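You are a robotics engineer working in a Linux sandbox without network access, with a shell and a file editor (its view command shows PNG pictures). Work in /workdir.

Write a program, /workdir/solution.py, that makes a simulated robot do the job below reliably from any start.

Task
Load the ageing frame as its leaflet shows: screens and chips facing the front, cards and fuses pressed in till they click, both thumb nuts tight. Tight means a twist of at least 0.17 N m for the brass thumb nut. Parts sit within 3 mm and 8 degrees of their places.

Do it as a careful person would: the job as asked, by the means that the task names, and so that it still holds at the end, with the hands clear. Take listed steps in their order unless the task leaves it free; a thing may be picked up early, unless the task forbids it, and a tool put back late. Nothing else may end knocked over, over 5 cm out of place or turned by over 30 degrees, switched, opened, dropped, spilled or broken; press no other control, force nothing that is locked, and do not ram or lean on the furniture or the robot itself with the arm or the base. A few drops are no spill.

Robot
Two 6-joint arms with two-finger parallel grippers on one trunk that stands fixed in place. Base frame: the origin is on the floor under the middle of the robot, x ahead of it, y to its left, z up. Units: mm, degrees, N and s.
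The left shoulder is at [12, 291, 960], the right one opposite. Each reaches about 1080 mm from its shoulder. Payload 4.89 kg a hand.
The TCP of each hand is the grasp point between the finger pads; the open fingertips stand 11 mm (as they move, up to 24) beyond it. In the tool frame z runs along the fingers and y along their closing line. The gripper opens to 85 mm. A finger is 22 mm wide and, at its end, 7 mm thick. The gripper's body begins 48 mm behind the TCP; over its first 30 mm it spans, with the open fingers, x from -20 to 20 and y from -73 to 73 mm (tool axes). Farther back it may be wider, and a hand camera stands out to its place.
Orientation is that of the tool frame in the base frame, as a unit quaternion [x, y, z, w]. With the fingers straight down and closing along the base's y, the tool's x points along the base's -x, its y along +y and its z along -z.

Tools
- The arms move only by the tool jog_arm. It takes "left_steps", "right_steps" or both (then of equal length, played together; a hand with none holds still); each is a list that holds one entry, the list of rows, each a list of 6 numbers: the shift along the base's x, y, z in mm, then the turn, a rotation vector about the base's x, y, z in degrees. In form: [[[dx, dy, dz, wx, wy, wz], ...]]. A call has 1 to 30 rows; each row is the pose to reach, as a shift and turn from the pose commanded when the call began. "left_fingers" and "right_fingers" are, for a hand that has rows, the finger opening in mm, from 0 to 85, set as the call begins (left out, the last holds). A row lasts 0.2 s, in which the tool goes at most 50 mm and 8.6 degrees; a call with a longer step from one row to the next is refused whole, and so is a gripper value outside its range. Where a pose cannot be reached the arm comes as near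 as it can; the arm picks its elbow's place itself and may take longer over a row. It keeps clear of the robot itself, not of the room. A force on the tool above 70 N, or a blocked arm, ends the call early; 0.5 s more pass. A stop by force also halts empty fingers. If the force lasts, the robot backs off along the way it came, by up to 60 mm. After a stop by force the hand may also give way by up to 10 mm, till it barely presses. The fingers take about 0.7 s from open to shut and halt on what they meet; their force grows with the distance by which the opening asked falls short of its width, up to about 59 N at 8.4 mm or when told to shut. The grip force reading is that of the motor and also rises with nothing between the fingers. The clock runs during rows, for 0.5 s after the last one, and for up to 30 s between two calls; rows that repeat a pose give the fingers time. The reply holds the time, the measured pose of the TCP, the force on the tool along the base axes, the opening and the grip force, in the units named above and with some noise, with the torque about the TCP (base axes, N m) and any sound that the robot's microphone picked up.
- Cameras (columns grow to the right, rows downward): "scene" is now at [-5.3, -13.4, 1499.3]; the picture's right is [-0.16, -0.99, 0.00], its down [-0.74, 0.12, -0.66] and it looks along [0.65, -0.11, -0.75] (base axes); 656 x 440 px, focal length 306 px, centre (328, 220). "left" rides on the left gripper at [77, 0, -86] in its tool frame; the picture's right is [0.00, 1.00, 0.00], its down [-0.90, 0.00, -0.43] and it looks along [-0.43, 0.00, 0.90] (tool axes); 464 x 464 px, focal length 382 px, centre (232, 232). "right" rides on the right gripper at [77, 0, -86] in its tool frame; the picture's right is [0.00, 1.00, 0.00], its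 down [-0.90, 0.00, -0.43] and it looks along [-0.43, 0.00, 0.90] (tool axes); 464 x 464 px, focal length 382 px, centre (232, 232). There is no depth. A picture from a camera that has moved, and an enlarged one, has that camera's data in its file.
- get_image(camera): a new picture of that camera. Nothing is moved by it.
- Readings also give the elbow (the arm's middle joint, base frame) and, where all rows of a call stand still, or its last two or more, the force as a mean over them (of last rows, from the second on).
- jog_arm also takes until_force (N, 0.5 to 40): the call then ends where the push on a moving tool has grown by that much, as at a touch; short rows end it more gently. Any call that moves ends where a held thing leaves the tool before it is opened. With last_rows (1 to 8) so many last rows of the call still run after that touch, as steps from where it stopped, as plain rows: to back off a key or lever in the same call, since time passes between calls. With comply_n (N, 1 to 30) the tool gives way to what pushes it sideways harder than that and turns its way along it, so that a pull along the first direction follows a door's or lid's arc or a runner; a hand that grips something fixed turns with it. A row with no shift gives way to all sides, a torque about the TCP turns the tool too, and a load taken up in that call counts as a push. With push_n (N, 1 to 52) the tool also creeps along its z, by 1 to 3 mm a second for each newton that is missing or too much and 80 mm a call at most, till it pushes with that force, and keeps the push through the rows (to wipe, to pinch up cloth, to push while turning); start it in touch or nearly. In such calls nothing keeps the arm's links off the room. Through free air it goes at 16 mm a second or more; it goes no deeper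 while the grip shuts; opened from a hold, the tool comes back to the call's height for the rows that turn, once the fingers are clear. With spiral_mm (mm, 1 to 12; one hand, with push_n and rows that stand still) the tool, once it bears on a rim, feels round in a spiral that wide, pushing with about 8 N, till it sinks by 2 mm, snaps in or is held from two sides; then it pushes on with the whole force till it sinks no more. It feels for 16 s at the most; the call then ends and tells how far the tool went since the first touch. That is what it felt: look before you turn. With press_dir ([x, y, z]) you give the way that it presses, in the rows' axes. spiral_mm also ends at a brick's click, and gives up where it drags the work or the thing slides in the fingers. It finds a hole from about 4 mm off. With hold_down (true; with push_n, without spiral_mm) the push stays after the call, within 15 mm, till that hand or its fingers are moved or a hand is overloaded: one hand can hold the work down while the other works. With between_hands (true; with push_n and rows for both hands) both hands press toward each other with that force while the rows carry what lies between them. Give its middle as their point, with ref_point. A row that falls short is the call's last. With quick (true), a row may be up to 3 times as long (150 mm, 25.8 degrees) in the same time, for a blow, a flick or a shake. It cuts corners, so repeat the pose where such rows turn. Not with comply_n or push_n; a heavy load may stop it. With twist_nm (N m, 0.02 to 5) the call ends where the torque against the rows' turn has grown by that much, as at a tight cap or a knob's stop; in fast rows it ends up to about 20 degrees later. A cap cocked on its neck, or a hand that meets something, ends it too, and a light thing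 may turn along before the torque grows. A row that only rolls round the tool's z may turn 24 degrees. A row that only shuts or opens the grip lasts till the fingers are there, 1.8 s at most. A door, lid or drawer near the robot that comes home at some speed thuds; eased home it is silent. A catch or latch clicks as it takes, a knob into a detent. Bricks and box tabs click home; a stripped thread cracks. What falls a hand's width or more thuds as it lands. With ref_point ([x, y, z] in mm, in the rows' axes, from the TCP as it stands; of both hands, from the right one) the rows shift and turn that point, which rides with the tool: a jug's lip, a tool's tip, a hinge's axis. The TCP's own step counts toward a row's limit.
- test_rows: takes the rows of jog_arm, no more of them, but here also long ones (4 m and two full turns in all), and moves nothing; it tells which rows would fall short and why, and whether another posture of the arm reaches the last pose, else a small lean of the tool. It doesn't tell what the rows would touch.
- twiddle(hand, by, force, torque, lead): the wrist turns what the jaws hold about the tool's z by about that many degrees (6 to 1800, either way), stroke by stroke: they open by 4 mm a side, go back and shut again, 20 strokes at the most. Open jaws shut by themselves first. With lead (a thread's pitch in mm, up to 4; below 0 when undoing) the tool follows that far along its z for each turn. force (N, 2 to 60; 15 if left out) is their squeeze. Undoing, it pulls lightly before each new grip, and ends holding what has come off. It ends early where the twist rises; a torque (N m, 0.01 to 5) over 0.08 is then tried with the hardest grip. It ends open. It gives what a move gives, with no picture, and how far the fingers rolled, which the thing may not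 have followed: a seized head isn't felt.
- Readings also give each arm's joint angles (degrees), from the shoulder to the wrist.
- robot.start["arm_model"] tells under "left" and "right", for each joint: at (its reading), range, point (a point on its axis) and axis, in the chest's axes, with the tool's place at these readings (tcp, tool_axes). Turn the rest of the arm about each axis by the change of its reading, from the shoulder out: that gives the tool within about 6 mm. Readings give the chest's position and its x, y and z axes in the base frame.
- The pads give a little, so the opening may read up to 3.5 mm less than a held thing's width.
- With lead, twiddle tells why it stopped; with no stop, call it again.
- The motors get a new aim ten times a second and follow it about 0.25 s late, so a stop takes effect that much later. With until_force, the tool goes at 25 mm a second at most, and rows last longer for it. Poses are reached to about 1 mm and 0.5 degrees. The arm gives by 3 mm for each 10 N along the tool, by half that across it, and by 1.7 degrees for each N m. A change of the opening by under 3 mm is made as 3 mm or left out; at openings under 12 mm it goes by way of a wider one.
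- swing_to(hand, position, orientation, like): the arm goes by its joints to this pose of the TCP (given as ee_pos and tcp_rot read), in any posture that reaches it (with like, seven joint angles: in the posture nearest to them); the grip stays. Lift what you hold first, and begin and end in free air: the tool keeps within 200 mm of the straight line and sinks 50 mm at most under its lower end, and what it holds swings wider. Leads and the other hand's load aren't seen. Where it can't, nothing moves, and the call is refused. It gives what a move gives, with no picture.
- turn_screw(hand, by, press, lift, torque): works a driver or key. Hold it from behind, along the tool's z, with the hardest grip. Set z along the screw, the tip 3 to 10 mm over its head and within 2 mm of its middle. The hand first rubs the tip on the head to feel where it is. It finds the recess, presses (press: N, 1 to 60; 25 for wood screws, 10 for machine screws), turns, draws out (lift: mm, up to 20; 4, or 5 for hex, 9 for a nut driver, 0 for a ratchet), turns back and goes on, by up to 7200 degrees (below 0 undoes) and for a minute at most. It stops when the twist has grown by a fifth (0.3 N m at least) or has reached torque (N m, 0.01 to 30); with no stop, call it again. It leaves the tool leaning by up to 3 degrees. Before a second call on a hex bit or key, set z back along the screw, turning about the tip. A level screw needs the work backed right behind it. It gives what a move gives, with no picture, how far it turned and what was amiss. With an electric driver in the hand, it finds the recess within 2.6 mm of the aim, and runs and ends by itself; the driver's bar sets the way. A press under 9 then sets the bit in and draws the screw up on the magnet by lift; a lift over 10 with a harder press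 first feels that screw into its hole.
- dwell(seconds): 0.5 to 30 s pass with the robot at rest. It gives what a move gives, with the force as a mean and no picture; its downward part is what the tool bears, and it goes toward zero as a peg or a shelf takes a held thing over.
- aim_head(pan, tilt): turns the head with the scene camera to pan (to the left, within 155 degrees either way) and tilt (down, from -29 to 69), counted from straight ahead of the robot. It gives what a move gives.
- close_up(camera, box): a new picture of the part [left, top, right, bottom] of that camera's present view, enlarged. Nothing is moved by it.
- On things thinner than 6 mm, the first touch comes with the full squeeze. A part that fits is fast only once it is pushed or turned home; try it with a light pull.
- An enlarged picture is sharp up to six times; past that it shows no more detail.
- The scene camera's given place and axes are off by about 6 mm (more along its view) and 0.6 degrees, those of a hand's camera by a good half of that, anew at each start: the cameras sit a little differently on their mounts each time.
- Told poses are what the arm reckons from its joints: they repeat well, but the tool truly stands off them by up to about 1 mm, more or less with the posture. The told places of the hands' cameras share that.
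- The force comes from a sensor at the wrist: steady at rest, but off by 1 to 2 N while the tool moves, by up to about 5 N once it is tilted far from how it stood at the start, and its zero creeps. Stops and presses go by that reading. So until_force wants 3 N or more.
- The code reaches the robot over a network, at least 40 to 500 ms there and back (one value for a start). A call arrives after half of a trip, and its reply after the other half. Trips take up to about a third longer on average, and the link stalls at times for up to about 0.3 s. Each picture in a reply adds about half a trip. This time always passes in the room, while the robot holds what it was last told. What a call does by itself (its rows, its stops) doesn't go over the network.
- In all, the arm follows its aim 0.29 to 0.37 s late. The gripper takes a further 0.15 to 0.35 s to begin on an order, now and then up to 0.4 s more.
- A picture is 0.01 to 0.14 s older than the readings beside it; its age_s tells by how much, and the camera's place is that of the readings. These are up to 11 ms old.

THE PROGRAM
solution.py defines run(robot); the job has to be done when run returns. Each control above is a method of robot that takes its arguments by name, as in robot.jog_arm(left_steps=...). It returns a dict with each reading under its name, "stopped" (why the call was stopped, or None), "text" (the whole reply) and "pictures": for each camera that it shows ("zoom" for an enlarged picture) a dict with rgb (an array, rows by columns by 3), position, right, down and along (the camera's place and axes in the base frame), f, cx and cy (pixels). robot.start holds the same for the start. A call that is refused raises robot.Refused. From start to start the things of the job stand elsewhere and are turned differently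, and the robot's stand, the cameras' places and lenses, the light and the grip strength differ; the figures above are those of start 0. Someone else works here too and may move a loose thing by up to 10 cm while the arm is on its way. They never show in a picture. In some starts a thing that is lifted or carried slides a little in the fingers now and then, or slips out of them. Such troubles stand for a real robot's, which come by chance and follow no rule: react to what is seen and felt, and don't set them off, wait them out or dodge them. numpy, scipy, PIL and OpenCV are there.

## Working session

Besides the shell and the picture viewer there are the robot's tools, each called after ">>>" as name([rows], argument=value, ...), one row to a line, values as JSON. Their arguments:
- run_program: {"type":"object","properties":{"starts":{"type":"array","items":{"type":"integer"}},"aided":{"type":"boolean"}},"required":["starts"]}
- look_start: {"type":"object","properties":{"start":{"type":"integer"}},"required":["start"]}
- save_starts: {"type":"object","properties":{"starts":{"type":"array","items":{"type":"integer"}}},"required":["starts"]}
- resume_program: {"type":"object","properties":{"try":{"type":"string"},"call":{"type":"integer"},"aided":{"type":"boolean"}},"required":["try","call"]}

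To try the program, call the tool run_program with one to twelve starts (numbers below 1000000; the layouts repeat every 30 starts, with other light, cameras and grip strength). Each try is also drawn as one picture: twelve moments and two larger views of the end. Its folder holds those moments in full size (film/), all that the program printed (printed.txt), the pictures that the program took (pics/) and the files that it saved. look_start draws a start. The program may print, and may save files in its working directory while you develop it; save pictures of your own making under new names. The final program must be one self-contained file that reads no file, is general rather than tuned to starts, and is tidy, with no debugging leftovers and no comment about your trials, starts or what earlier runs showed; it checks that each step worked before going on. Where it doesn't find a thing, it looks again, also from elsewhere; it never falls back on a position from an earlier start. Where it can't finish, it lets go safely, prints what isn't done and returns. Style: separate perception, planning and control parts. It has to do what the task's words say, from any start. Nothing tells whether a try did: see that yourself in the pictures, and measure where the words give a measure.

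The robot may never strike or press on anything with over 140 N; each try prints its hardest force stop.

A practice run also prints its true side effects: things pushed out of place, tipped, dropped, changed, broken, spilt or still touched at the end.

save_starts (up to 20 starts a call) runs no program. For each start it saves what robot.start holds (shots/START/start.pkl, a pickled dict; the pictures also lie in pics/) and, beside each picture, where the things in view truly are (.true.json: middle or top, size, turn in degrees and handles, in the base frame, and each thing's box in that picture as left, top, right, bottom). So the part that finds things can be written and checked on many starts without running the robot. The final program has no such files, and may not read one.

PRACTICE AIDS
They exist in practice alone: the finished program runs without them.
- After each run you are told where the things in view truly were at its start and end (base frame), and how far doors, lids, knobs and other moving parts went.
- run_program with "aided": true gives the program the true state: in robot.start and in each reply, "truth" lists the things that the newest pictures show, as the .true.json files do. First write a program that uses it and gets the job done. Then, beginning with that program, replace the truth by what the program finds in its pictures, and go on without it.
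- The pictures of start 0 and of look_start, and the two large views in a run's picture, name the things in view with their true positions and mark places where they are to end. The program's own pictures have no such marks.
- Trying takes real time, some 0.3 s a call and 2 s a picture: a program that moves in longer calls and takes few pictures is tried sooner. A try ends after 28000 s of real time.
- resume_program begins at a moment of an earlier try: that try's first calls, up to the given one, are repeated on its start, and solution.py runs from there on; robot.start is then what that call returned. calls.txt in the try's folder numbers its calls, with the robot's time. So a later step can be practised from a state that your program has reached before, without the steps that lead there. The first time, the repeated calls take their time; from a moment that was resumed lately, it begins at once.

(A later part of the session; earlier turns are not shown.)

>>> run_program(starts=[0,3,5,6,7,8,25,26,27,22], aided=true)

```text
start 0: the program ran to its end; ended at 416 s after 207 calls; force stops 1, the hardest at 70 N; side effects: none; picture: runs/057_start0/film.png
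truly, at the start (base frame, mm): brown module cradle middle [517.0, -243.0, 766.0], turned 160.0 degrees; burn-in display middle [423.0, -120.0, 774.0], turned -45.0 degrees; brown module cradle middle [563.0, 57.0, 766.0], turned -47.0 degrees; burn-in display middle [447.0, -96.0, 774.0], turned -45.0 degrees; brown module cradle middle [671.0, 185.0, 766.0], turned 90.0 degrees; burn-in display middle [471.0, -72.0, 774.0], turned -45.0 degrees; brown module cradle middle [643.0, 98.0, 766.0], turned -47.0 degrees; burn-in display middle [495.0, -48.0, 774.0], turned -45.0 degrees; red clamp bar middle [767.0, -87.0, 744.0], turned -46.0 degrees; purple blade fuse middle [693.0, -394.0, 743.0], turned 154.0 degrees; green driver card middle [848.0, -323.0, 766.0], turned -45.0 degrees; purple blade fuse middle [779.0, -467.0, 743.0], turned -172.0 degrees; green driver card middle [872.0, -299.0, 766.0], turned -45.0 degrees; purple blade fuse middle [757.0, -383.0, 747.0], turned -42.0 degrees; green driver card middle [920.0, -251.0, 766.0], turned -45.0 degrees; purple blade fuse middle [800.0, -353.0, 755.0], turned -45.0 degrees
truly, at the end (base frame, mm): brown module cradle middle [517.0, -243.0, 766.0], turned 160.0 degrees; burn-in display middle [423.0, -120.0, 774.0], turned -45.0 degrees; brown module cradle middle [563.0, 57.0, 766.0], turned -47.0 degrees; burn-in display middle [447.0, -96.0, 774.0], turned -45.0 degrees; brown module cradle middle [671.0, 185.0, 766.0], turned 90.0 degrees; burn-in display middle [471.0, -72.0, 774.0], turned -45.0 degrees; brown module cradle middle [643.0, 98.0, 766.0], turned -47.0 degrees; burn-in display middle [495.0, -48.0, 774.0], turned -45.0 degrees; red clamp bar middle [767.0, -87.0, 744.0], turned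 -46.0 degrees; purple blade fuse middle [932.0, -577.0, 743.0], turned -8.0 degrees; green driver card middle [944.0, -227.0, 766.0], turned -45.0 degrees; brass thumb nut middle [607.0, -329.0, 747.0], turned -52.0 degrees; brass thumb nut middle [662.0, -353.0, 747.0], turned -70.0 degrees; yellow bridge middle [1071.0, -414.0, 744.0], turned -44.0 degrees
55 {'lift': [11, 1], 'direct': [20, 0]} 11.2
Done

start 3: the program ran to its end; ended at 489 s after 255 calls; force stops 0; side effects: none; picture: runs/057_start3/film.png
truly, at the start (base frame, mm): brown module cradle middle [531.0, 3.0, 766.0], turned 135.0 degrees; burn-in display middle [423.0, -120.0, 774.0], turned -45.0 degrees; brown module cradle middle [576.0, 42.0, 766.0], turned 138.0 degrees; burn-in display middle [447.0, -96.0, 774.0], turned -45.0 degrees; brown module cradle middle [395.0, -37.0, 766.0], turned 36.0 degrees; burn-in display middle [471.0, -72.0, 774.0], turned -45.0 degrees; brown module cradle middle [610.0, 126.0, 766.0], turned -58.0 degrees; burn-in display middle [495.0, -48.0, 774.0], turned -45.0 degrees; red clamp bar middle [773.0, -39.0, 744.0], turned 139.0 degrees; purple blade fuse middle [728.0, -425.0, 755.0], turned -45.0 degrees; green driver card middle [848.0, -323.0, 766.0], turned -45.0 degrees; purple blade fuse middle [784.0, -460.0, 743.0], turned 64.0 degrees; green driver card middle [872.0, -299.0, 766.0], turned -45.0 degrees; purple blade fuse middle [781.0, -402.0, 745.0], turned 169.0 degrees; green driver card middle [920.0, -251.0, 766.0], turned -45.0 degrees; purple blade fuse middle [800.0, -353.0, 755.0], turned -45.0 degrees
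truly, at the end (base frame, mm): brown module cradle middle [531.0, 3.0, 766.0], turned 135.0 degrees; burn-in display middle [423.0, -120.0, 774.0], turned -45.0 degrees; brown module cradle middle [576.0, 42.0, 766.0], turned 138.0 degrees; burn-in display middle [447.0, -96.0, 774.0], turned -45.0 degrees; brown module cradle middle [395.0, -37.0, 766.0], turned 36.0 degrees; burn-in display middle [471.0, -72.0, 774.0], turned -45.0 degrees; brown module cradle middle [610.0, 126.0, 766.0], turned -58.0 degrees; burn-in display middle [495.0, -48.0, 774.0], turned -45.0 degrees; red clamp bar middle [773.0, -39.0, 744.0], turned 139.0 degrees; purple blade fuse middle [678.0, -146.0, 779.0], turned -45.0 degrees; green driver card middle [848.0, -323.0, 766.0], turned -45.0 degrees; purple blade fuse middle [687.0, -239.0, 771.0], turned -78.0 degrees; green driver card middle [872.0, -299.0, 766.0], turned -45.0 degrees; green driver card middle [920.0, -251.0, 766.0], turned -45.0 degrees; purple blade fuse middle [709.0, -178.0, 779.0], turned -45.0 degrees; green driver card middle [944.0, -227.0, 766.0], turned -45.0 degrees
55 {'lift': [11, 0], 'direct': [22, 1]} 0.0
Done

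start 5: the program ran to its end; ended at 533 s after 289 calls; force stops 0; side effects: none; picture: runs/057_start5/film.png
truly, at the start (base frame, mm): brown module cradle middle [464.0, -59.0, 766.0], turned -40.0 degrees; burn-in display middle [352.0, -191.0, 774.0], turned -45.0 degrees; brown module cradle middle [512.0, -41.0, 766.0], turned -46.0 degrees; burn-in display middle [376.0, -167.0, 774.0], turned -45.0 degrees; brown module cradle middle [532.0, 20.0, 766.0], turned -39.0 degrees; burn-in display middle [400.0, -143.0, 774.0], turned -45.0 degrees; brown module cradle middle [589.0, 131.0, 766.0], turned -142.0 degrees; burn-in display middle [424.0, -119.0, 774.0], turned -45.0 degrees; red clamp bar middle [752.0, -144.0, 744.0], turned -39.0 degrees; purple blade fuse middle [657.0, -496.0, 755.0], turned -45.0 degrees; green driver card middle [777.0, -394.0, 766.0], turned -45.0 degrees; purple blade fuse middle [681.0, -561.0, 743.0], turned -166.0 degrees; green driver card middle [801.0, -370.0, 766.0], turned -45.0 degrees; purple blade fuse middle [705.0, -448.0, 755.0], turned -45.0 degrees; green driver card middle [849.0, -322.0, 766.0], turned -45.0 degrees; purple blade fuse middle [729.0, -424.0, 755.0], turned -45.0 degrees
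truly, at the end (base frame, mm): brown module cradle middle [464.0, -59.0, 766.0], turned -40.0 degrees; burn-in display middle [352.0, -191.0, 774.0], turned -45.0 degrees; brown module cradle middle [512.0, -41.0, 766.0], turned -46.0 degrees; burn-in display middle [376.0, -167.0, 774.0], turned -45.0 degrees; brown module cradle middle [532.0, 20.0, 766.0], turned -39.0 degrees; burn-in display middle [400.0, -143.0, 774.0], turned -45.0 degrees; brown module cradle middle [589.0, 131.0, 766.0], turned -142.0 degrees; burn-in display middle [424.0, -119.0, 774.0], turned -45.0 degrees; red clamp bar middle [752.0, -144.0, 744.0], turned -39.0 degrees; purple blade fuse middle [693.0, -588.0, 743.0], turned -90.0 degrees; green driver card middle [873.0, -298.0, 766.0], turned -45.0 degrees; blue pattern card middle [825.0, -346.0, 766.0], turned -45.0 degrees; brass thumb nut middle [495.0, -373.0, 747.0], turned 62.0 degrees; yellow bridge middle [1000.0, -485.0, 744.0], turned -44.0 degrees
55 {'lift': [12, 0], 'direct': [24, 1]} 0.0
Done

start 6: the program ran to its end; ended at 584 s after 310 calls; force stops 0; side effects: none; picture: runs/057_start6/film.png
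truly, at the start (base frame, mm): brown module cradle middle [518.0, 24.0, 766.0], turned -45.0 degrees; burn-in display middle [387.0, -85.0, 774.0], turned -45.0 degrees; brown module cradle middle [520.0, 86.0, 766.0], turned -49.0 degrees; burn-in display middle [411.0, -61.0, 774.0], turned -45.0 degrees; brown module cradle middle [570.0, 113.0, 766.0], turned -51.0 degrees; burn-in display middle [435.0, -37.0, 774.0], turned -45.0 degrees; brown module cradle middle [645.0, 258.0, 766.0], turned -146.0 degrees; burn-in display middle [460.0, -13.0, 774.0], turned -45.0 degrees; red clamp bar middle [736.0, -41.0, 744.0], turned -42.0 degrees; purple blade fuse middle [729.0, -428.0, 743.0], turned 77.0 degrees; green driver card middle [812.0, -288.0, 766.0], turned -45.0 degrees; purple blade fuse middle [716.0, -366.0, 755.0], turned -45.0 degrees; green driver card middle [836.0, -264.0, 766.0], turned -45.0 degrees; purple blade fuse middle [740.0, -342.0, 755.0], turned -45.0 degrees; green driver card middle [884.0, -216.0, 766.0], turned -45.0 degrees; purple blade fuse middle [764.0, -318.0, 755.0], turned -45.0 degrees
truly, at the end (base frame, mm): brown module cradle middle [518.0, 24.0, 766.0], turned -45.0 degrees; burn-in display middle [387.0, -85.0, 774.0], turned -45.0 degrees; brown module cradle middle [520.0, 86.0, 766.0], turned -49.0 degrees; burn-in display middle [411.0, -61.0, 774.0], turned -45.0 degrees; brown module cradle middle [570.0, 113.0, 766.0], turned -51.0 degrees; burn-in display middle [435.0, -37.0, 774.0], turned -45.0 degrees; brown module cradle middle [645.0, 258.0, 766.0], turned -146.0 degrees; burn-in display middle [460.0, -13.0, 774.0], turned -45.0 degrees; red clamp bar middle [736.0, -41.0, 744.0], turned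 -42.0 degrees; purple blade fuse middle [659.0, -214.0, 771.0], turned -7.0 degrees; green driver card middle [812.0, -288.0, 766.0], turned -45.0 degrees; purple blade fuse middle [643.0, -111.0, 779.0], turned -45.0 degrees; green driver card middle [836.0, -264.0, 766.0], turned -45.0 degrees; purple blade fuse middle [674.0, -142.0, 779.0], turned -45.0 degrees; green driver card middle [884.0, -216.0, 766.0], turned -45.0 degrees; purple blade fuse middle [705.0, -173.0, 779.0], turned -45.0 degrees
55 {'lift': [15, 0], 'direct': [28, 0]} 0.0
Done

start 7: the program ran to its end; ended at 537 s after 270 calls; force stops 0; side effects: none; picture: runs/057_start7/film.png
truly, at the start (base frame, mm): brown module cradle middle [490.0, 26.0, 766.0], turned -44.0 degrees; burn-in display middle [387.0, -85.0, 774.0], turned -45.0 degrees; brown module cradle middle [513.0, 70.0, 766.0], turned -44.0 degrees; burn-in display middle [411.0, -61.0, 774.0], turned -45.0 degrees; brown module cradle middle [557.0, 116.0, 766.0], turned -60.0 degrees; burn-in display middle [435.0, -37.0, 774.0], turned -45.0 degrees; brown module cradle middle [621.0, 196.0, 766.0], turned 19.0 degrees; burn-in display middle [460.0, -13.0, 774.0], turned -45.0 degrees; red clamp bar middle [758.0, -19.0, 744.0], turned -41.0 degrees; purple blade fuse middle [738.0, -421.0, 743.0], turned 74.0 degrees; green driver card middle [812.0, -288.0, 766.0], turned -45.0 degrees; purple blade fuse middle [617.0, -379.0, 743.0], turned 92.0 degrees; green driver card middle [836.0, -264.0, 766.0], turned -45.0 degrees; purple blade fuse middle [740.0, -342.0, 755.0], turned -45.0 degrees; green driver card middle [884.0, -216.0, 766.0], turned -45.0 degrees; purple blade fuse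 middle [764.0, -318.0, 755.0], turned -45.0 degrees
truly, at the end (base frame, mm): brown module cradle middle [490.0, 26.0, 766.0], turned -44.0 degrees; burn-in display middle [387.0, -85.0, 774.0], turned -45.0 degrees; brown module cradle middle [513.0, 70.0, 766.0], turned -44.0 degrees; burn-in display middle [411.0, -61.0, 774.0], turned -45.0 degrees; brown module cradle middle [557.0, 116.0, 766.0], turned -60.0 degrees; burn-in display middle [435.0, -37.0, 774.0], turned -45.0 degrees; brown module cradle middle [621.0, 196.0, 766.0], turned 19.0 degrees; burn-in display middle [460.0, -13.0, 774.0], turned -45.0 degrees; red clamp bar middle [758.0, -19.0, 744.0], turned -41.0 degrees; green driver card middle [812.0, -288.0, 766.0], turned -45.0 degrees; purple blade fuse middle [661.0, -216.0, 771.0], turned -1.0 degrees; green driver card middle [836.0, -264.0, 766.0], turned -45.0 degrees; purple blade fuse middle [643.0, -111.0, 779.0], turned -45.0 degrees; green driver card middle [884.0, -216.0, 766.0], turned -45.0 degrees; purple blade fuse middle [674.0, -142.0, 779.0], turned -45.0 degrees; green driver card middle [909.0, -192.0, 766.0], turned -45.0 degrees
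fuse 3: the fingers didn't get hold of it
55 {'lift': [12, 0], 'direct': [22, 0]} 0.0
Done

start 8: the program ran to its end; ended at 740 s after 364 calls; force stops 0; side effects: none; picture: runs/057_start8/film.png
truly, at the start (base frame, mm): brown module cradle middle [572.0, 109.0, 766.0], turned -36.0 degrees; burn-in display middle [458.0, -14.0, 774.0], turned -45.0 degrees; brown module cradle middle [592.0, 165.0, 766.0], turned -51.0 degrees; burn-in display middle [482.0, 10.0, 774.0], turned -45.0 degrees; brown module cradle middle [643.0, 199.0, 766.0], turned -50.0 degrees; burn-in display middle [506.0, 34.0, 774.0], turned -45.0 degrees; brown module cradle middle [732.0, 299.0, 766.0], turned 102.0 degrees; burn-in display middle [530.0, 58.0, 774.0], turned -45.0 degrees; red clamp bar middle [810.0, 15.0, 744.0], turned -42.0 degrees; purple blade fuse middle [763.0, -319.0, 755.0], turned -45.0 degrees; green driver card middle [883.0, -217.0, 766.0], turned -45.0 degrees; purple blade fuse middle [851.0, -337.0, 743.0], turned 168.0 degrees; green driver card middle [907.0, -193.0, 766.0], turned -45.0 degrees; purple blade fuse middle [811.0, -271.0, 755.0], turned -45.0 degrees; green driver card middle [955.0, -145.0, 766.0], turned -45.0 degrees; purple blade fuse middle [835.0, -247.0, 755.0], turned -45.0 degrees
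truly, at the end (base frame, mm): brown module cradle middle [572.0, 109.0, 766.0], turned -36.0 degrees; burn-in display middle [458.0, -14.0, 774.0], turned -45.0 degrees; brown module cradle middle [592.0, 165.0, 766.0], turned -51.0 degrees; burn-in display middle [482.0, 10.0, 774.0], turned -45.0 degrees; brown module cradle middle [643.0, 199.0, 766.0], turned -50.0 degrees; burn-in display middle [506.0, 34.0, 774.0], turned -45.0 degrees; brown module cradle middle [732.0, 299.0, 766.0], turned 102.0 degrees; burn-in display middle [530.0, 58.0, 774.0], turned -45.0 degrees; red clamp bar middle [810.0, 15.0, 744.0], turned -42.0 degrees; purple blade fuse middle [714.0, -41.0, 779.0], turned -45.0 degrees; green driver card middle [883.0, -217.0, 766.0], turned -45.0 degrees; purple blade fuse middle [729.0, -135.0, 771.0], turned -86.0 degrees; green driver card middle [907.0, -193.0, 766.0], turned -45.0 degrees; purple blade fuse middle [745.0, -72.0, 779.0], turned -45.0 degrees; green driver card middle [955.0, -145.0, 766.0], turned -45.0 degrees; purple blade fuse middle [776.0, -103.0, 779.0], turned -45.0 degrees
55 {'lift': [17, 0], 'direct': [34, 1]} 0.0
Done

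start 25: the program ran to its end; ended at 801 s after 422 calls; force stops 0; side effects: none; picture: runs/057_start25/film.png
truly, at the start (base frame, mm): brown module cradle middle [436.0, 91.0, 766.0], turned -129.0 degrees; burn-in display middle [458.0, -14.0, 774.0], turned -45.0 degrees; brown module cradle middle [581.0, 108.0, 766.0], turned -64.0 degrees; burn-in display middle [482.0, 10.0, 774.0], turned -45.0 degrees; brown module cradle middle [621.0, 188.0, 766.0], turned -61.0 degrees; burn-in display middle [506.0, 34.0, 774.0], turned -45.0 degrees; brown module cradle middle [690.0, 204.0, 766.0], turned -45.0 degrees; burn-in display middle [530.0, 58.0, 774.0], turned -45.0 degrees; red clamp bar middle [838.0, 31.0, 744.0], turned -45.0 degrees; purple blade fuse middle [763.0, -319.0, 755.0], turned -45.0 degrees; green driver card middle [883.0, -217.0, 766.0], turned -45.0 degrees; purple blade fuse middle [889.0, -311.0, 743.0], turned 138.0 degrees; green driver card middle [907.0, -193.0, 766.0], turned -45.0 degrees; purple blade fuse middle [811.0, -271.0, 755.0], turned -45.0 degrees; green driver card middle [955.0, -145.0, 766.0], turned -45.0 degrees; purple blade fuse middle [835.0, -247.0, 755.0], turned -45.0 degrees
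truly, at the end (base frame, mm): brown module cradle middle [436.0, 91.0, 766.0], turned -129.0 degrees; burn-in display middle [458.0, -14.0, 774.0], turned -45.0 degrees; brown module cradle middle [581.0, 108.0, 766.0], turned -64.0 degrees; burn-in display middle [482.0, 10.0, 774.0], turned -45.0 degrees; brown module cradle middle [621.0, 188.0, 766.0], turned -61.0 degrees; burn-in display middle [506.0, 34.0, 774.0], turned -45.0 degrees; brown module cradle middle [690.0, 204.0, 766.0], turned -45.0 degrees; burn-in display middle [530.0, 58.0, 774.0], turned -45.0 degrees; red clamp bar middle [838.0, 31.0, 744.0], turned -45.0 degrees; green driver card middle [883.0, -217.0, 766.0], turned -45.0 degrees; purple blade fuse middle [865.0, -324.0, 743.0], turned 149.0 degrees; green driver card middle [907.0, -193.0, 766.0], turned -45.0 degrees; green driver card middle [955.0, -145.0, 766.0], turned -45.0 degrees; green driver card middle [979.0, -121.0, 766.0], turned -45.0 degrees; blue pattern card middle [931.0, -169.0, 766.0], turned -45.0 degrees; brass thumb nut middle [594.0, -196.0, 747.0], turned -32.0 degrees
30 {'lift': [24, 0], 'direct': [47, 1]} 0.0
Done

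start 26: the program ran to its end; ended at 543 s after 251 calls; force stops 0; side effects: none; picture: runs/057_start26/film.png
truly, at the start (base frame, mm): brown module cradle middle [549.0, 50.0, 766.0], turned -62.0 degrees; burn-in display middle [458.0, -85.0, 774.0], turned -45.0 degrees; brown module cradle middle [595.0, 91.0, 766.0], turned -49.0 degrees; burn-in display middle [482.0, -61.0, 774.0], turned -45.0 degrees; brown module cradle middle [635.0, 126.0, 766.0], turned -42.0 degrees; burn-in display middle [506.0, -37.0, 774.0], turned -45.0 degrees; brown module cradle middle [684.0, 169.0, 766.0], turned -57.0 degrees; burn-in display middle [530.0, -13.0, 774.0], turned -45.0 degrees; red clamp bar middle [814.0, -69.0, 744.0], turned -45.0 degrees; purple blade fuse middle [830.0, -400.0, 743.0], turned 43.0 degrees; green driver card middle [883.0, -288.0, 766.0], turned -45.0 degrees; purple blade fuse middle [787.0, -366.0, 755.0], turned -45.0 degrees; green driver card middle [907.0, -264.0, 766.0], turned -45.0 degrees; purple blade fuse middle [811.0, -342.0, 755.0], turned -45.0 degrees; green driver card middle [955.0, -216.0, 766.0], turned -45.0 degrees; purple blade fuse middle [835.0, -317.0, 755.0], turned -45.0 degrees
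truly, at the end (base frame, mm): brown module cradle middle [549.0, 50.0, 766.0], turned -62.0 degrees; burn-in display middle [458.0, -85.0, 774.0], turned -45.0 degrees; brown module cradle middle [595.0, 91.0, 766.0], turned -49.0 degrees; burn-in display middle [482.0, -61.0, 774.0], turned -45.0 degrees; brown module cradle middle [635.0, 126.0, 766.0], turned -42.0 degrees; burn-in display middle [506.0, -37.0, 774.0], turned -45.0 degrees; brown module cradle middle [684.0, 169.0, 766.0], turned -57.0 degrees; burn-in display middle [530.0, -13.0, 774.0], turned -45.0 degrees; red clamp bar middle [814.0, -69.0, 744.0], turned -45.0 degrees; purple blade fuse middle [748.0, -171.0, 771.0], turned 171.0 degrees; green driver card middle [883.0, -288.0, 766.0], turned -45.0 degrees; purple blade fuse middle [714.0, -111.0, 779.0], turned -45.0 degrees; green driver card middle [907.0, -264.0, 766.0], turned -45.0 degrees; purple blade fuse middle [745.0, -142.0, 779.0], turned -45.0 degrees; green driver card middle [955.0, -216.0, 766.0], turned -45.0 degrees; purple blade fuse middle [776.0, -173.0, 779.0], turned -45.0 degrees
55 {'lift': [10, 1], 'direct': [18, 0]} 0.0
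Done

start 27: the program ran to its end; ended at 579 s after 282 calls; force stops 0; side effects: none; picture: runs/057_start27/film.png
truly, at the start (base frame, mm): brown module cradle middle [402.0, -22.0, 766.0], turned -47.0 degrees; burn-in display middle [317.0, -156.0, 774.0], turned -45.0 degrees; brown module cradle middle [464.0, -7.0, 766.0], turned -44.0 degrees; burn-in display middle [341.0, -132.0, 774.0], turned -45.0 degrees; brown module cradle middle [494.0, 35.0, 766.0], turned -51.0 degrees; burn-in display middle [365.0, -107.0, 774.0], turned -45.0 degrees; brown module cradle middle [542.0, 83.0, 766.0], turned -37.0 degrees; burn-in display middle [389.0, -83.0, 774.0], turned -45.0 degrees; red clamp bar middle [664.0, -132.0, 744.0], turned -43.0 degrees; purple blade fuse middle [621.0, -460.0, 755.0], turned -45.0 degrees; green driver card middle [742.0, -359.0, 766.0], turned -45.0 degrees; purple blade fuse middle [572.0, -417.0, 743.0], turned 94.0 degrees; green driver card middle [766.0, -335.0, 766.0], turned -45.0 degrees; purple blade fuse middle [670.0, -412.0, 755.0], turned -45.0 degrees; green driver card middle [814.0, -287.0, 766.0], turned -45.0 degrees; purple blade fuse middle [694.0, -388.0, 755.0], turned -45.0 degrees
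truly, at the end (base frame, mm): brown module cradle middle [402.0, -22.0, 766.0], turned -47.0 degrees; burn-in display middle [317.0, -156.0, 774.0], turned -45.0 degrees; brown module cradle middle [464.0, -7.0, 766.0], turned -44.0 degrees; burn-in display middle [341.0, -132.0, 774.0], turned -45.0 degrees; brown module cradle middle [494.0, 35.0, 766.0], turned -51.0 degrees; burn-in display middle [365.0, -107.0, 774.0], turned -45.0 degrees; brown module cradle middle [542.0, 83.0, 766.0], turned -37.0 degrees; burn-in display middle [389.0, -83.0, 774.0], turned -45.0 degrees; red clamp bar middle [664.0, -132.0, 744.0], turned -43.0 degrees; purple blade fuse middle [572.0, -182.0, 779.0], turned -45.0 degrees; green driver card middle [742.0, -359.0, 766.0], turned -45.0 degrees; purple blade fuse middle [594.0, -286.0, 771.0], turned 11.0 degrees; green driver card middle [766.0, -335.0, 766.0], turned -45.0 degrees; purple blade fuse middle [603.0, -213.0, 779.0], turned -45.0 degrees; green driver card middle [814.0, -287.0, 766.0], turned -45.0 degrees; purple blade fuse middle [634.0, -244.0, 779.0], turned -45.0 degrees
55 {'lift': [11, 0], 'direct': [20, 0]} 0.0
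Done

start 22: the program ran to its end; ended at 649 s after 292 calls; force stops 0; side effects: none; picture: runs/057_start22/film.png
truly, at the start (base frame, mm): brown module cradle middle [758.0, 10.0, 766.0], turned 132.0 degrees; burn-in display middle [387.0, -85.0, 774.0], turned -45.0 degrees; brown module cradle middle [514.0, 33.0, 766.0], turned 144.0 degrees; burn-in display middle [411.0, -61.0, 774.0], turned -45.0 degrees; brown module cradle middle [527.0, 91.0, 766.0], turned -40.0 degrees; burn-in display middle [435.0, -37.0, 774.0], turned -45.0 degrees; brown module cradle middle [605.0, 107.0, 766.0], turned -62.0 degrees; burn-in display middle [460.0, -13.0, 774.0], turned -45.0 degrees; red clamp bar middle [753.0, -66.0, 744.0], turned -40.0 degrees; purple blade fuse middle [692.0, -390.0, 755.0], turned -45.0 degrees; green driver card middle [812.0, -288.0, 766.0], turned -45.0 degrees; purple blade fuse middle [624.0, -392.0, 743.0], turned 91.0 degrees; green driver card middle [836.0, -264.0, 766.0], turned -45.0 degrees; purple blade fuse middle [740.0, -342.0, 755.0], turned -45.0 degrees; green driver card middle [884.0, -216.0, 766.0], turned -45.0 degrees; purple blade fuse middle [764.0, -318.0, 755.0], turned -45.0 degrees
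truly, at the end (base frame, mm): brown module cradle middle [758.0, 10.0, 766.0], turned 132.0 degrees; burn-in display middle [387.0, -85.0, 774.0], turned -45.0 degrees; brown module cradle middle [514.0, 33.0, 766.0], turned 144.0 degrees; burn-in display middle [411.0, -61.0, 774.0], turned -45.0 degrees; brown module cradle middle [527.0, 91.0, 766.0], turned -40.0 degrees; burn-in display middle [435.0, -37.0, 774.0], turned -45.0 degrees; brown module cradle middle [605.0, 107.0, 766.0], turned -62.0 degrees; burn-in display middle [460.0, -13.0, 774.0], turned -45.0 degrees; red clamp bar middle [753.0, -66.0, 744.0], turned -40.0 degrees; purple blade fuse middle [643.0, -111.0, 779.0], turned -45.0 degrees; green driver card middle [812.0, -288.0, 766.0], turned -45.0 degrees; purple blade fuse middle [683.0, -203.0, 771.0], turned 48.0 degrees; green driver card middle [836.0, -264.0, 766.0], turned -45.0 degrees; purple blade fuse middle [674.0, -143.0, 779.0], turned -45.0 degrees; green driver card middle [884.0, -216.0, 766.0], turned -45.0 degrees; purple blade fuse middle [705.0, -174.0, 779.0], turned -45.0 degrees
55 {'lift': [12, 0], 'direct': [23, 1]} 0.0
Done
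```

```bash
cd /workdir && ls && cat src/76_trip.py
```

```text
build.py
dev.py
dev_wrap.py
grab.py
lg.sh
lib0.py
m1.py
m2.py
m3.py
m4.py
m5.py
m6.py
off.py
pic.py
pics
replay.py
rsheet.py
runs
sheet.py
shots
solution.py
src
src_run19
src_run21
src_run24
src_run26
src_run27
src_run29
src_run31
src_run33
src_run37
src_run41
src_run44
start0
tmp
class Trip:
    """Carries out one move: takes the part, brings it to its target and leaves it there."""

    TIGHT = 0.25
    FUSE_CREEP = 0.6
    TIP_ROOM = 1.2
    RETRY_SHIFTS = ((0, 0), (0.7, 0), (0, 0), (0, 0.9), (0, -0.9), (-0.9, 0))

    def __init__(self, station, move):
        self.station, self.bench, self.planner = station, station.bench, station.planner
        self.thing, self.kind, self.arm, self.grip = move.thing, move.thing.kind, move.arm, move.grip
        self.target, self.seat, self.makeshift = move.target, move.seat, move.makeshift
        self.camera = station.cameras[self.arm]
        self.held, self.sure = None, True

    def run(self):
        self.station.call_up(self.arm)
        self.sight()
        origin = self.thing.pose
        try:
            self.take()
            if self.seat and self.set_in():
                self.let_go()
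                self.confirm()
            elif self.seat or not self.put_down(self.target):
                self.put_down(origin)
                self.fail("it didn't go in")
        finally:
            if self.held is not None:
                self.abandon()

    def fail(self, reason):
        self.thing.failed.append(self.grip)
        raise Mishap(reason)

    def go_to_sighting(self, pose):
        place, opening = self.planner.sighting(self.arm, pose @ self.grip.pose, self.kind)
        return self.station.travel(self.arm, place, opening or self.grip.opening)

    def sight(self):
        """Looks at the part from near its grip, and makes sure that the grip still suits."""
        if not self.go_to_sighting(self.thing.pose):
            self.fail("there is no way to it")
        if not self.station.inspect(self.camera, self.thing):
            raise Mishap("it doesn't lie as it was last seen")
        pose = raised(self.thing.pose, 0.4 * self.grip.by_touch)
        if self.planner.holding_cost(self.arm, self.grip, pose, self.planner.obstacles(self.thing)) == np.inf:
            raise Mishap("the grip doesn't suit")

    def take(self):
        """Grips the part and lifts it. Fingertips that have touched down rise a little first, so as not to jam."""
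        arm, grip, thing = self.arm, self.grip, self.thing
        tool = thing.pose @ grip.pose
        if not self.station.travel(arm, over(tool, 30), grip.opening):
            self.fail("there is no way to it")
        arm.settle(over(tool, 30))
        thing.views = []
        touched = any(arm.feel(over(arm.pose, over(tool, height)[2, 3] - arm.pose[2, 3]), 4, stride)
                      for height, stride in ((6, 4.0), (-2.5 * grip.by_touch, 1.0)))
        short = arm.pose[2, 3] - tool[2, 3]
        if touched:
            arm.move(raised(arm.pose, self.TIP_ROOM), 3)
        gripped = short < 1.5 and grip.least_width < arm.set_fingers(0) < grip.width + 2.0
        slack = inverse(arm.pose) @ tool
        log('take', short, arm.width, slack[:3, 3], rotvec_of(slack))  #dev
        if not gripped:
            self.let_go()
            thing.doubtful = True
            self.fail("the fingers didn't get hold of it")
        self.held = nudge(np.r_[slack[:3, 3], rotvec_of(slack)] * (1, 0, 1, 0, 1, 0)) @ inverse(grip.pose)
        self.lift(14)

    @property
    def part(self):
        """The held part's pose."""
        return self.arm.pose @ self.held

    def height_over(self, pose):
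        return self.part[2, 3] - pose[2, 3]

    def lift(self, height):
        self.arm.ease()
        self.arm.move(raised(self.arm.pose, height), 4)
        self.check_hold()

    def check_hold(self):
        if self.arm.width < self.grip.least_width:
            self.thing.pose = self.part
            self.bench.lose(self.thing)
            self.held = None
            self.arm.ease()
            self.arm.move(raised(self.arm.pose, 40), 10, self.grip.opening)
            raise Mishap("it slipped out of the fingers")

    def hover_height(self, pose, entry):
        """The least height over a pose at which the hand and the part have room to move sideways."""
        solids = hand_solids(self.arm.width) + carried(self.held, self.kind.bulk)
        obstacles = self.bench.obstacles([self.thing])
        for height in entry + np.arange(8, 60, 6):
            if clearance(carried(raised(pose, height) @ inverse(self.held), solids), obstacles) >= 6.0:
                return height
        return entry + 8

    def bring(self, pose, height):
        """Carries the part to a height over a pose. Tells whether it arrived."""
        tool = raised(pose, height) @ inverse(self.held)
        arrived = (length(step_between(self.arm.pose, tool)) < 6
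                   or self.station.travel(self.arm, tool, stride=35, load=carried(self.held, self.kind.bulk),
                                          but=[self.thing]))
        self.check_hold()
        return arrived

    def look_in_hand(self):
        """Measures how the part sits in the fingers, or finds that this isn't sure. Gives the hand's picture."""
        arm, thing = self.arm, self.thing
        thing.pose = self.part
        points = surroundings(thing, 14)
        views = [self.camera.look(points), self.station.scene.look(points, 1.3)]
        fit = held_pose(views, self.kind, arm.pose, self.held, self.grip.width, self.bench.obstacles([thing]))
        log('in hand', fit.values, fit.support, fit.count, 'truth', truth_off(self.station, thing))  #dev
        self.sure = fit.support > 0.55 or fit.count < 20
        if fit.support > 0.55:
            thing.pose, self.held = fit.pose, inverse(arm.pose) @ fit.pose
        return views[0]

    def approach(self, pose, entry, strict=False):
        """Lines the part up over a pose and lowers it till it touches. Tells whether it got there.

        If strict, it only does so when it is sure how the part sits in the fingers.
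        """
        arm, bench = self.arm, self.bench
        hover = self.hover_height(pose, entry)
        if not self.bring(pose, hover):
            return False
        view = self.look_in_hand()
        if strict and not self.sure:
            return False
        if self.kind is FUSE or self.kind in CARDS:
            frame = frame_as_seen(view, bench.frame, [each for thing in bench.things for each in thing.solids()])
            log('frame as seen', frame.values, frame.support, frame.count)  #dev
            if frame.support > 0.7 and frame.count > 40:
                pose = frame.pose @ inverse(bench.frame) @ pose
        arm.settle(raised(pose, hover) @ inverse(self.held))
        log('above', show(self.station, self.part))  #dev
        for height, stride in ((entry + 2.5, 3.0), (-3.0, 1.0)):
            if arm.feel(raised(arm.pose, height - self.height_over(pose)), 4, stride):
                break
        log('contact', show(self.station, self.part))  #dev
        self.check_hold()
        return True

    def back_out(self, pose, entry):
        self.lift(max(self.hover_height(pose, entry) - self.height_over(pose), 3.0))

    def lies_at(self, pose, height):
        """Whether a new look shows the held part in line with a pose, and no higher over it than this."""
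        self.look_in_hand()
        off = step_between(pose, self.part)
        log('lies at', off)  #dev
        return self.sure and length(off[:2]) < 2.5 and -2.5 < off[2] < height and length(off[3:]) < 6.0

    @property
    def clicked(self):
        return self.station.link.clicked

    def set_in(self):
        """Brings the part home in its seat. Tells whether it went in.

        Under the hard push that a fuse needs the hand creeps away from the shoulder, so it starts a little short.
        """
        drive = self.push_in if self.seat.clicks else self.screw_down if self.kind is NUT else self.slip_in
        inward = -turn(Z * self.arm.chain.bearing(self.target[:3, 3]))[:3, :2]
        self.station.link.clicked = False
        for aside in np.add(self.RETRY_SHIFTS, (self.FUSE_CREEP * (self.kind is FUSE), 0)):
            aim = shift(*inward @ aside) @ self.target
            if self.approach(aim, self.seat.entry, strict=True) and drive(self.target, self.seat.entry):
                return True
            self.back_out(self.target, self.seat.entry)
        return False

    def push_in(self, pose, entry):
        """Pushes a card or a fuse into its socket. Tells whether it is in, with or without its click."""
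        arm = self.arm
        for force, highest in ((12, entry + 3.0), (26, entry + 0.3), (40, entry)):
            if not self.clicked and self.height_over(pose) < highest:
                arm.shove(force, self.height_over(pose))
                log('push', force, show(self.station, self.part))  #dev
        arm.ease()
        log('eased', show(self.station, self.part))  #dev
        self.check_hold()
        return self.clicked or (self.height_over(pose) < entry - 2.5 and self.lies_at(pose, entry - 2.5))

    def find_opening(self, pose, entry):
        """If the part bears on the rim of its hole or slot: pushes lightly, and then feels round for it."""
        for options in ({}, {"spiral_mm": 2.5}):
            if entry - 2.5 < self.height_over(pose) < entry + 3.0:
                self.arm.press(10, **options)
                self.arm.ease()
                log('opening', options, show(self.station, self.part))  #dev
                self.check_hold()

    def slip_in(self, pose, entry):
        """Lets a part down onto its pins or into its slot. Tells whether it is down."""
        self.find_opening(pose, entry)
        if self.height_over(pose) > 1.5:
            self.arm.feel(raised(self.arm.pose, -3 - self.height_over(pose)), 8, 1.0)
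            log('deeper', show(self.station, self.part))  #dev
            self.check_hold()
        return self.lies_at(pose, min(entry - 2.5, 5.5))

    def screw_down(self, pose, entry):
        """Runs a nut down its stud. Tells whether it is tight; if it isn't, it is in the fingers again."""
        arm = self.arm
        self.find_opening(pose, entry)
        height = self.height_over(pose)
        if height > entry - 2.5:
            return False
        for _ in range(6):
            reply = arm.twiddle(1800, self.TIGHT, THREAD_PITCH)
            height = max(height - THREAD_PITCH * reply["fingers rolled"] / 360, 0.0)
            log('twiddle', reply['stopped'], height, show(self.station, self.part))  #dev
            if "torque asked for" in (reply["stopped"] or "") and height < 2.5:
                return True
            if self.height_over(pose) > height + 1.5:
                arm.feel(raised(arm.pose, height - self.height_over(pose)), 5, 2.0)
        for _ in range(4):
            arm.twiddle(-1800, 2 * self.TIGHT, -THREAD_PITCH)
            if arm.width < self.grip.width + 2.5:
                return False
        self.let_go()
        raise Trouble("a thumb nut neither tightens nor comes off")

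    def goes_into_holder(self, pose, entry):
        """Lets the part down into a rack. Where its pose in the fingers isn't sure, the depth alone has to tell."""
        return self.slip_in(pose, entry) or not self.sure and self.height_over(pose) < entry - 2.5

    def put_down(self, rest):
        """Leaves the part at a rest, or where it came from. Tells whether it did.

        A card leans one way or the other in its rack, so its pose there is in doubt.
        """
        thing, kind = self.thing, self.kind
        entry = HOLDER_DEPTHS[kind] if stands_in_holder(kind, rest) and not self.makeshift else 0.0
        for aside in (0.0, 1.5, -1.5):
            pose = rest @ shift(y=aside if entry else 0.0)
            if self.approach(pose, max(entry, 4.0)) and (not entry or self.goes_into_holder(pose, entry)):
                thing.pose = self.bench.settled(kind, self.part, thing)
                as_planned = self.sure and self.height_over(pose) < 1.5 and not self.makeshift and kind not in CARDS
                thing.doubtful = not as_planned or thing.lies and (kind is not FUSE or self.seat is not None)
                thing.failed, thing.cramped = thing.failed if self.seat else [], False
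                self.let_go()
                return True
            self.back_out(pose, entry)
        return False

    def abandon(self):
        """Sets the part down on whatever is under it."""
        self.arm.ease()
        self.arm.feel(raised(self.arm.pose, self.bench.height - 2 - self.part[2, 3]), 5, 3.0)
        self.thing.pose, self.thing.doubtful = self.part, True
        self.let_go()

    def let_go(self):
        self.arm.ease()
        self.arm.set_fingers(self.grip.opening)
        self.held = None
        self.arm.move(over(self.arm.pose, 25), 6)

    def press_home(self):
        """Presses on the part's top with the shut fingers till it clicks. Tells whether it is home."""
        arm, pose = self.arm, self.thing.pose @ shift(z=self.kind.height)
        grip = self.planner.press_grip(arm, self.thing, pose)
        if grip is None or not self.station.travel(arm, raised(pose, 20) @ grip.pose, 0):
            return False
        arm.settle(raised(pose, 15) @ grip.pose)
        home = (self.target @ shift(z=self.kind.height) @ grip.pose)[2, 3]
        if arm.feel(raised(arm.pose, home - 2 - arm.pose[2, 3]), 5, 1.5):
            for force in (26, 40, 40):
                if not self.clicked and arm.pose[2, 3] < home + self.seat.entry:
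                    arm.shove(force, 5.0)
            arm.ease()
        proud = arm.pose[2, 3] - home
        log('pressed home', self.clicked, proud)  #dev
        arm.move(raised(arm.pose, 25), 6)
        return self.clicked or abs(proud) < 1.0

    def confirm(self):
        """Looks whether the part sits in its seat, and presses it home if it hasn't clicked yet."""
        thing = self.thing
        thing.pose = self.target
        self.go_to_sighting(self.target)
        fit = self.station.check_seat(self.camera, thing)
        off = step_between(self.target, fit.pose)
        log('seated', show(self.station, fit.pose), fit.support, truth_near(self.station, thing))  #dev
        unclicked = self.seat.clicks and not self.clicked
        if fit.support < (0.72 if unclicked else 0.6):
            self.bench.lose(thing)
            raise Mishap("it isn't in its seat")
        thing.pose = fit.pose
        if not (sits_at(raised(self.target, off[2]), fit.pose) and self.press_home() if unclicked
                else sits_at(self.target, fit.pose)):
            self.fail("it doesn't sit right")
        thing.pose, thing.fitted, self.seat.thing = self.target, True, thing
```

```bash
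cd /workdir; ls runs | tail -30
```

```text
050_start360
051_start360
052_start360
053_start360
054_start360
054_start423
055_start360
055_start423
056_start0
056_start120
056_start123
056_start3
056_start30
056_start33
056_start360
056_start423
056_start60
056_start63
056_start90
056_start93
057_start0
057_start22
057_start25
057_start26
057_start27
057_start3
057_start5
057_start6
057_start7
057_start8
```

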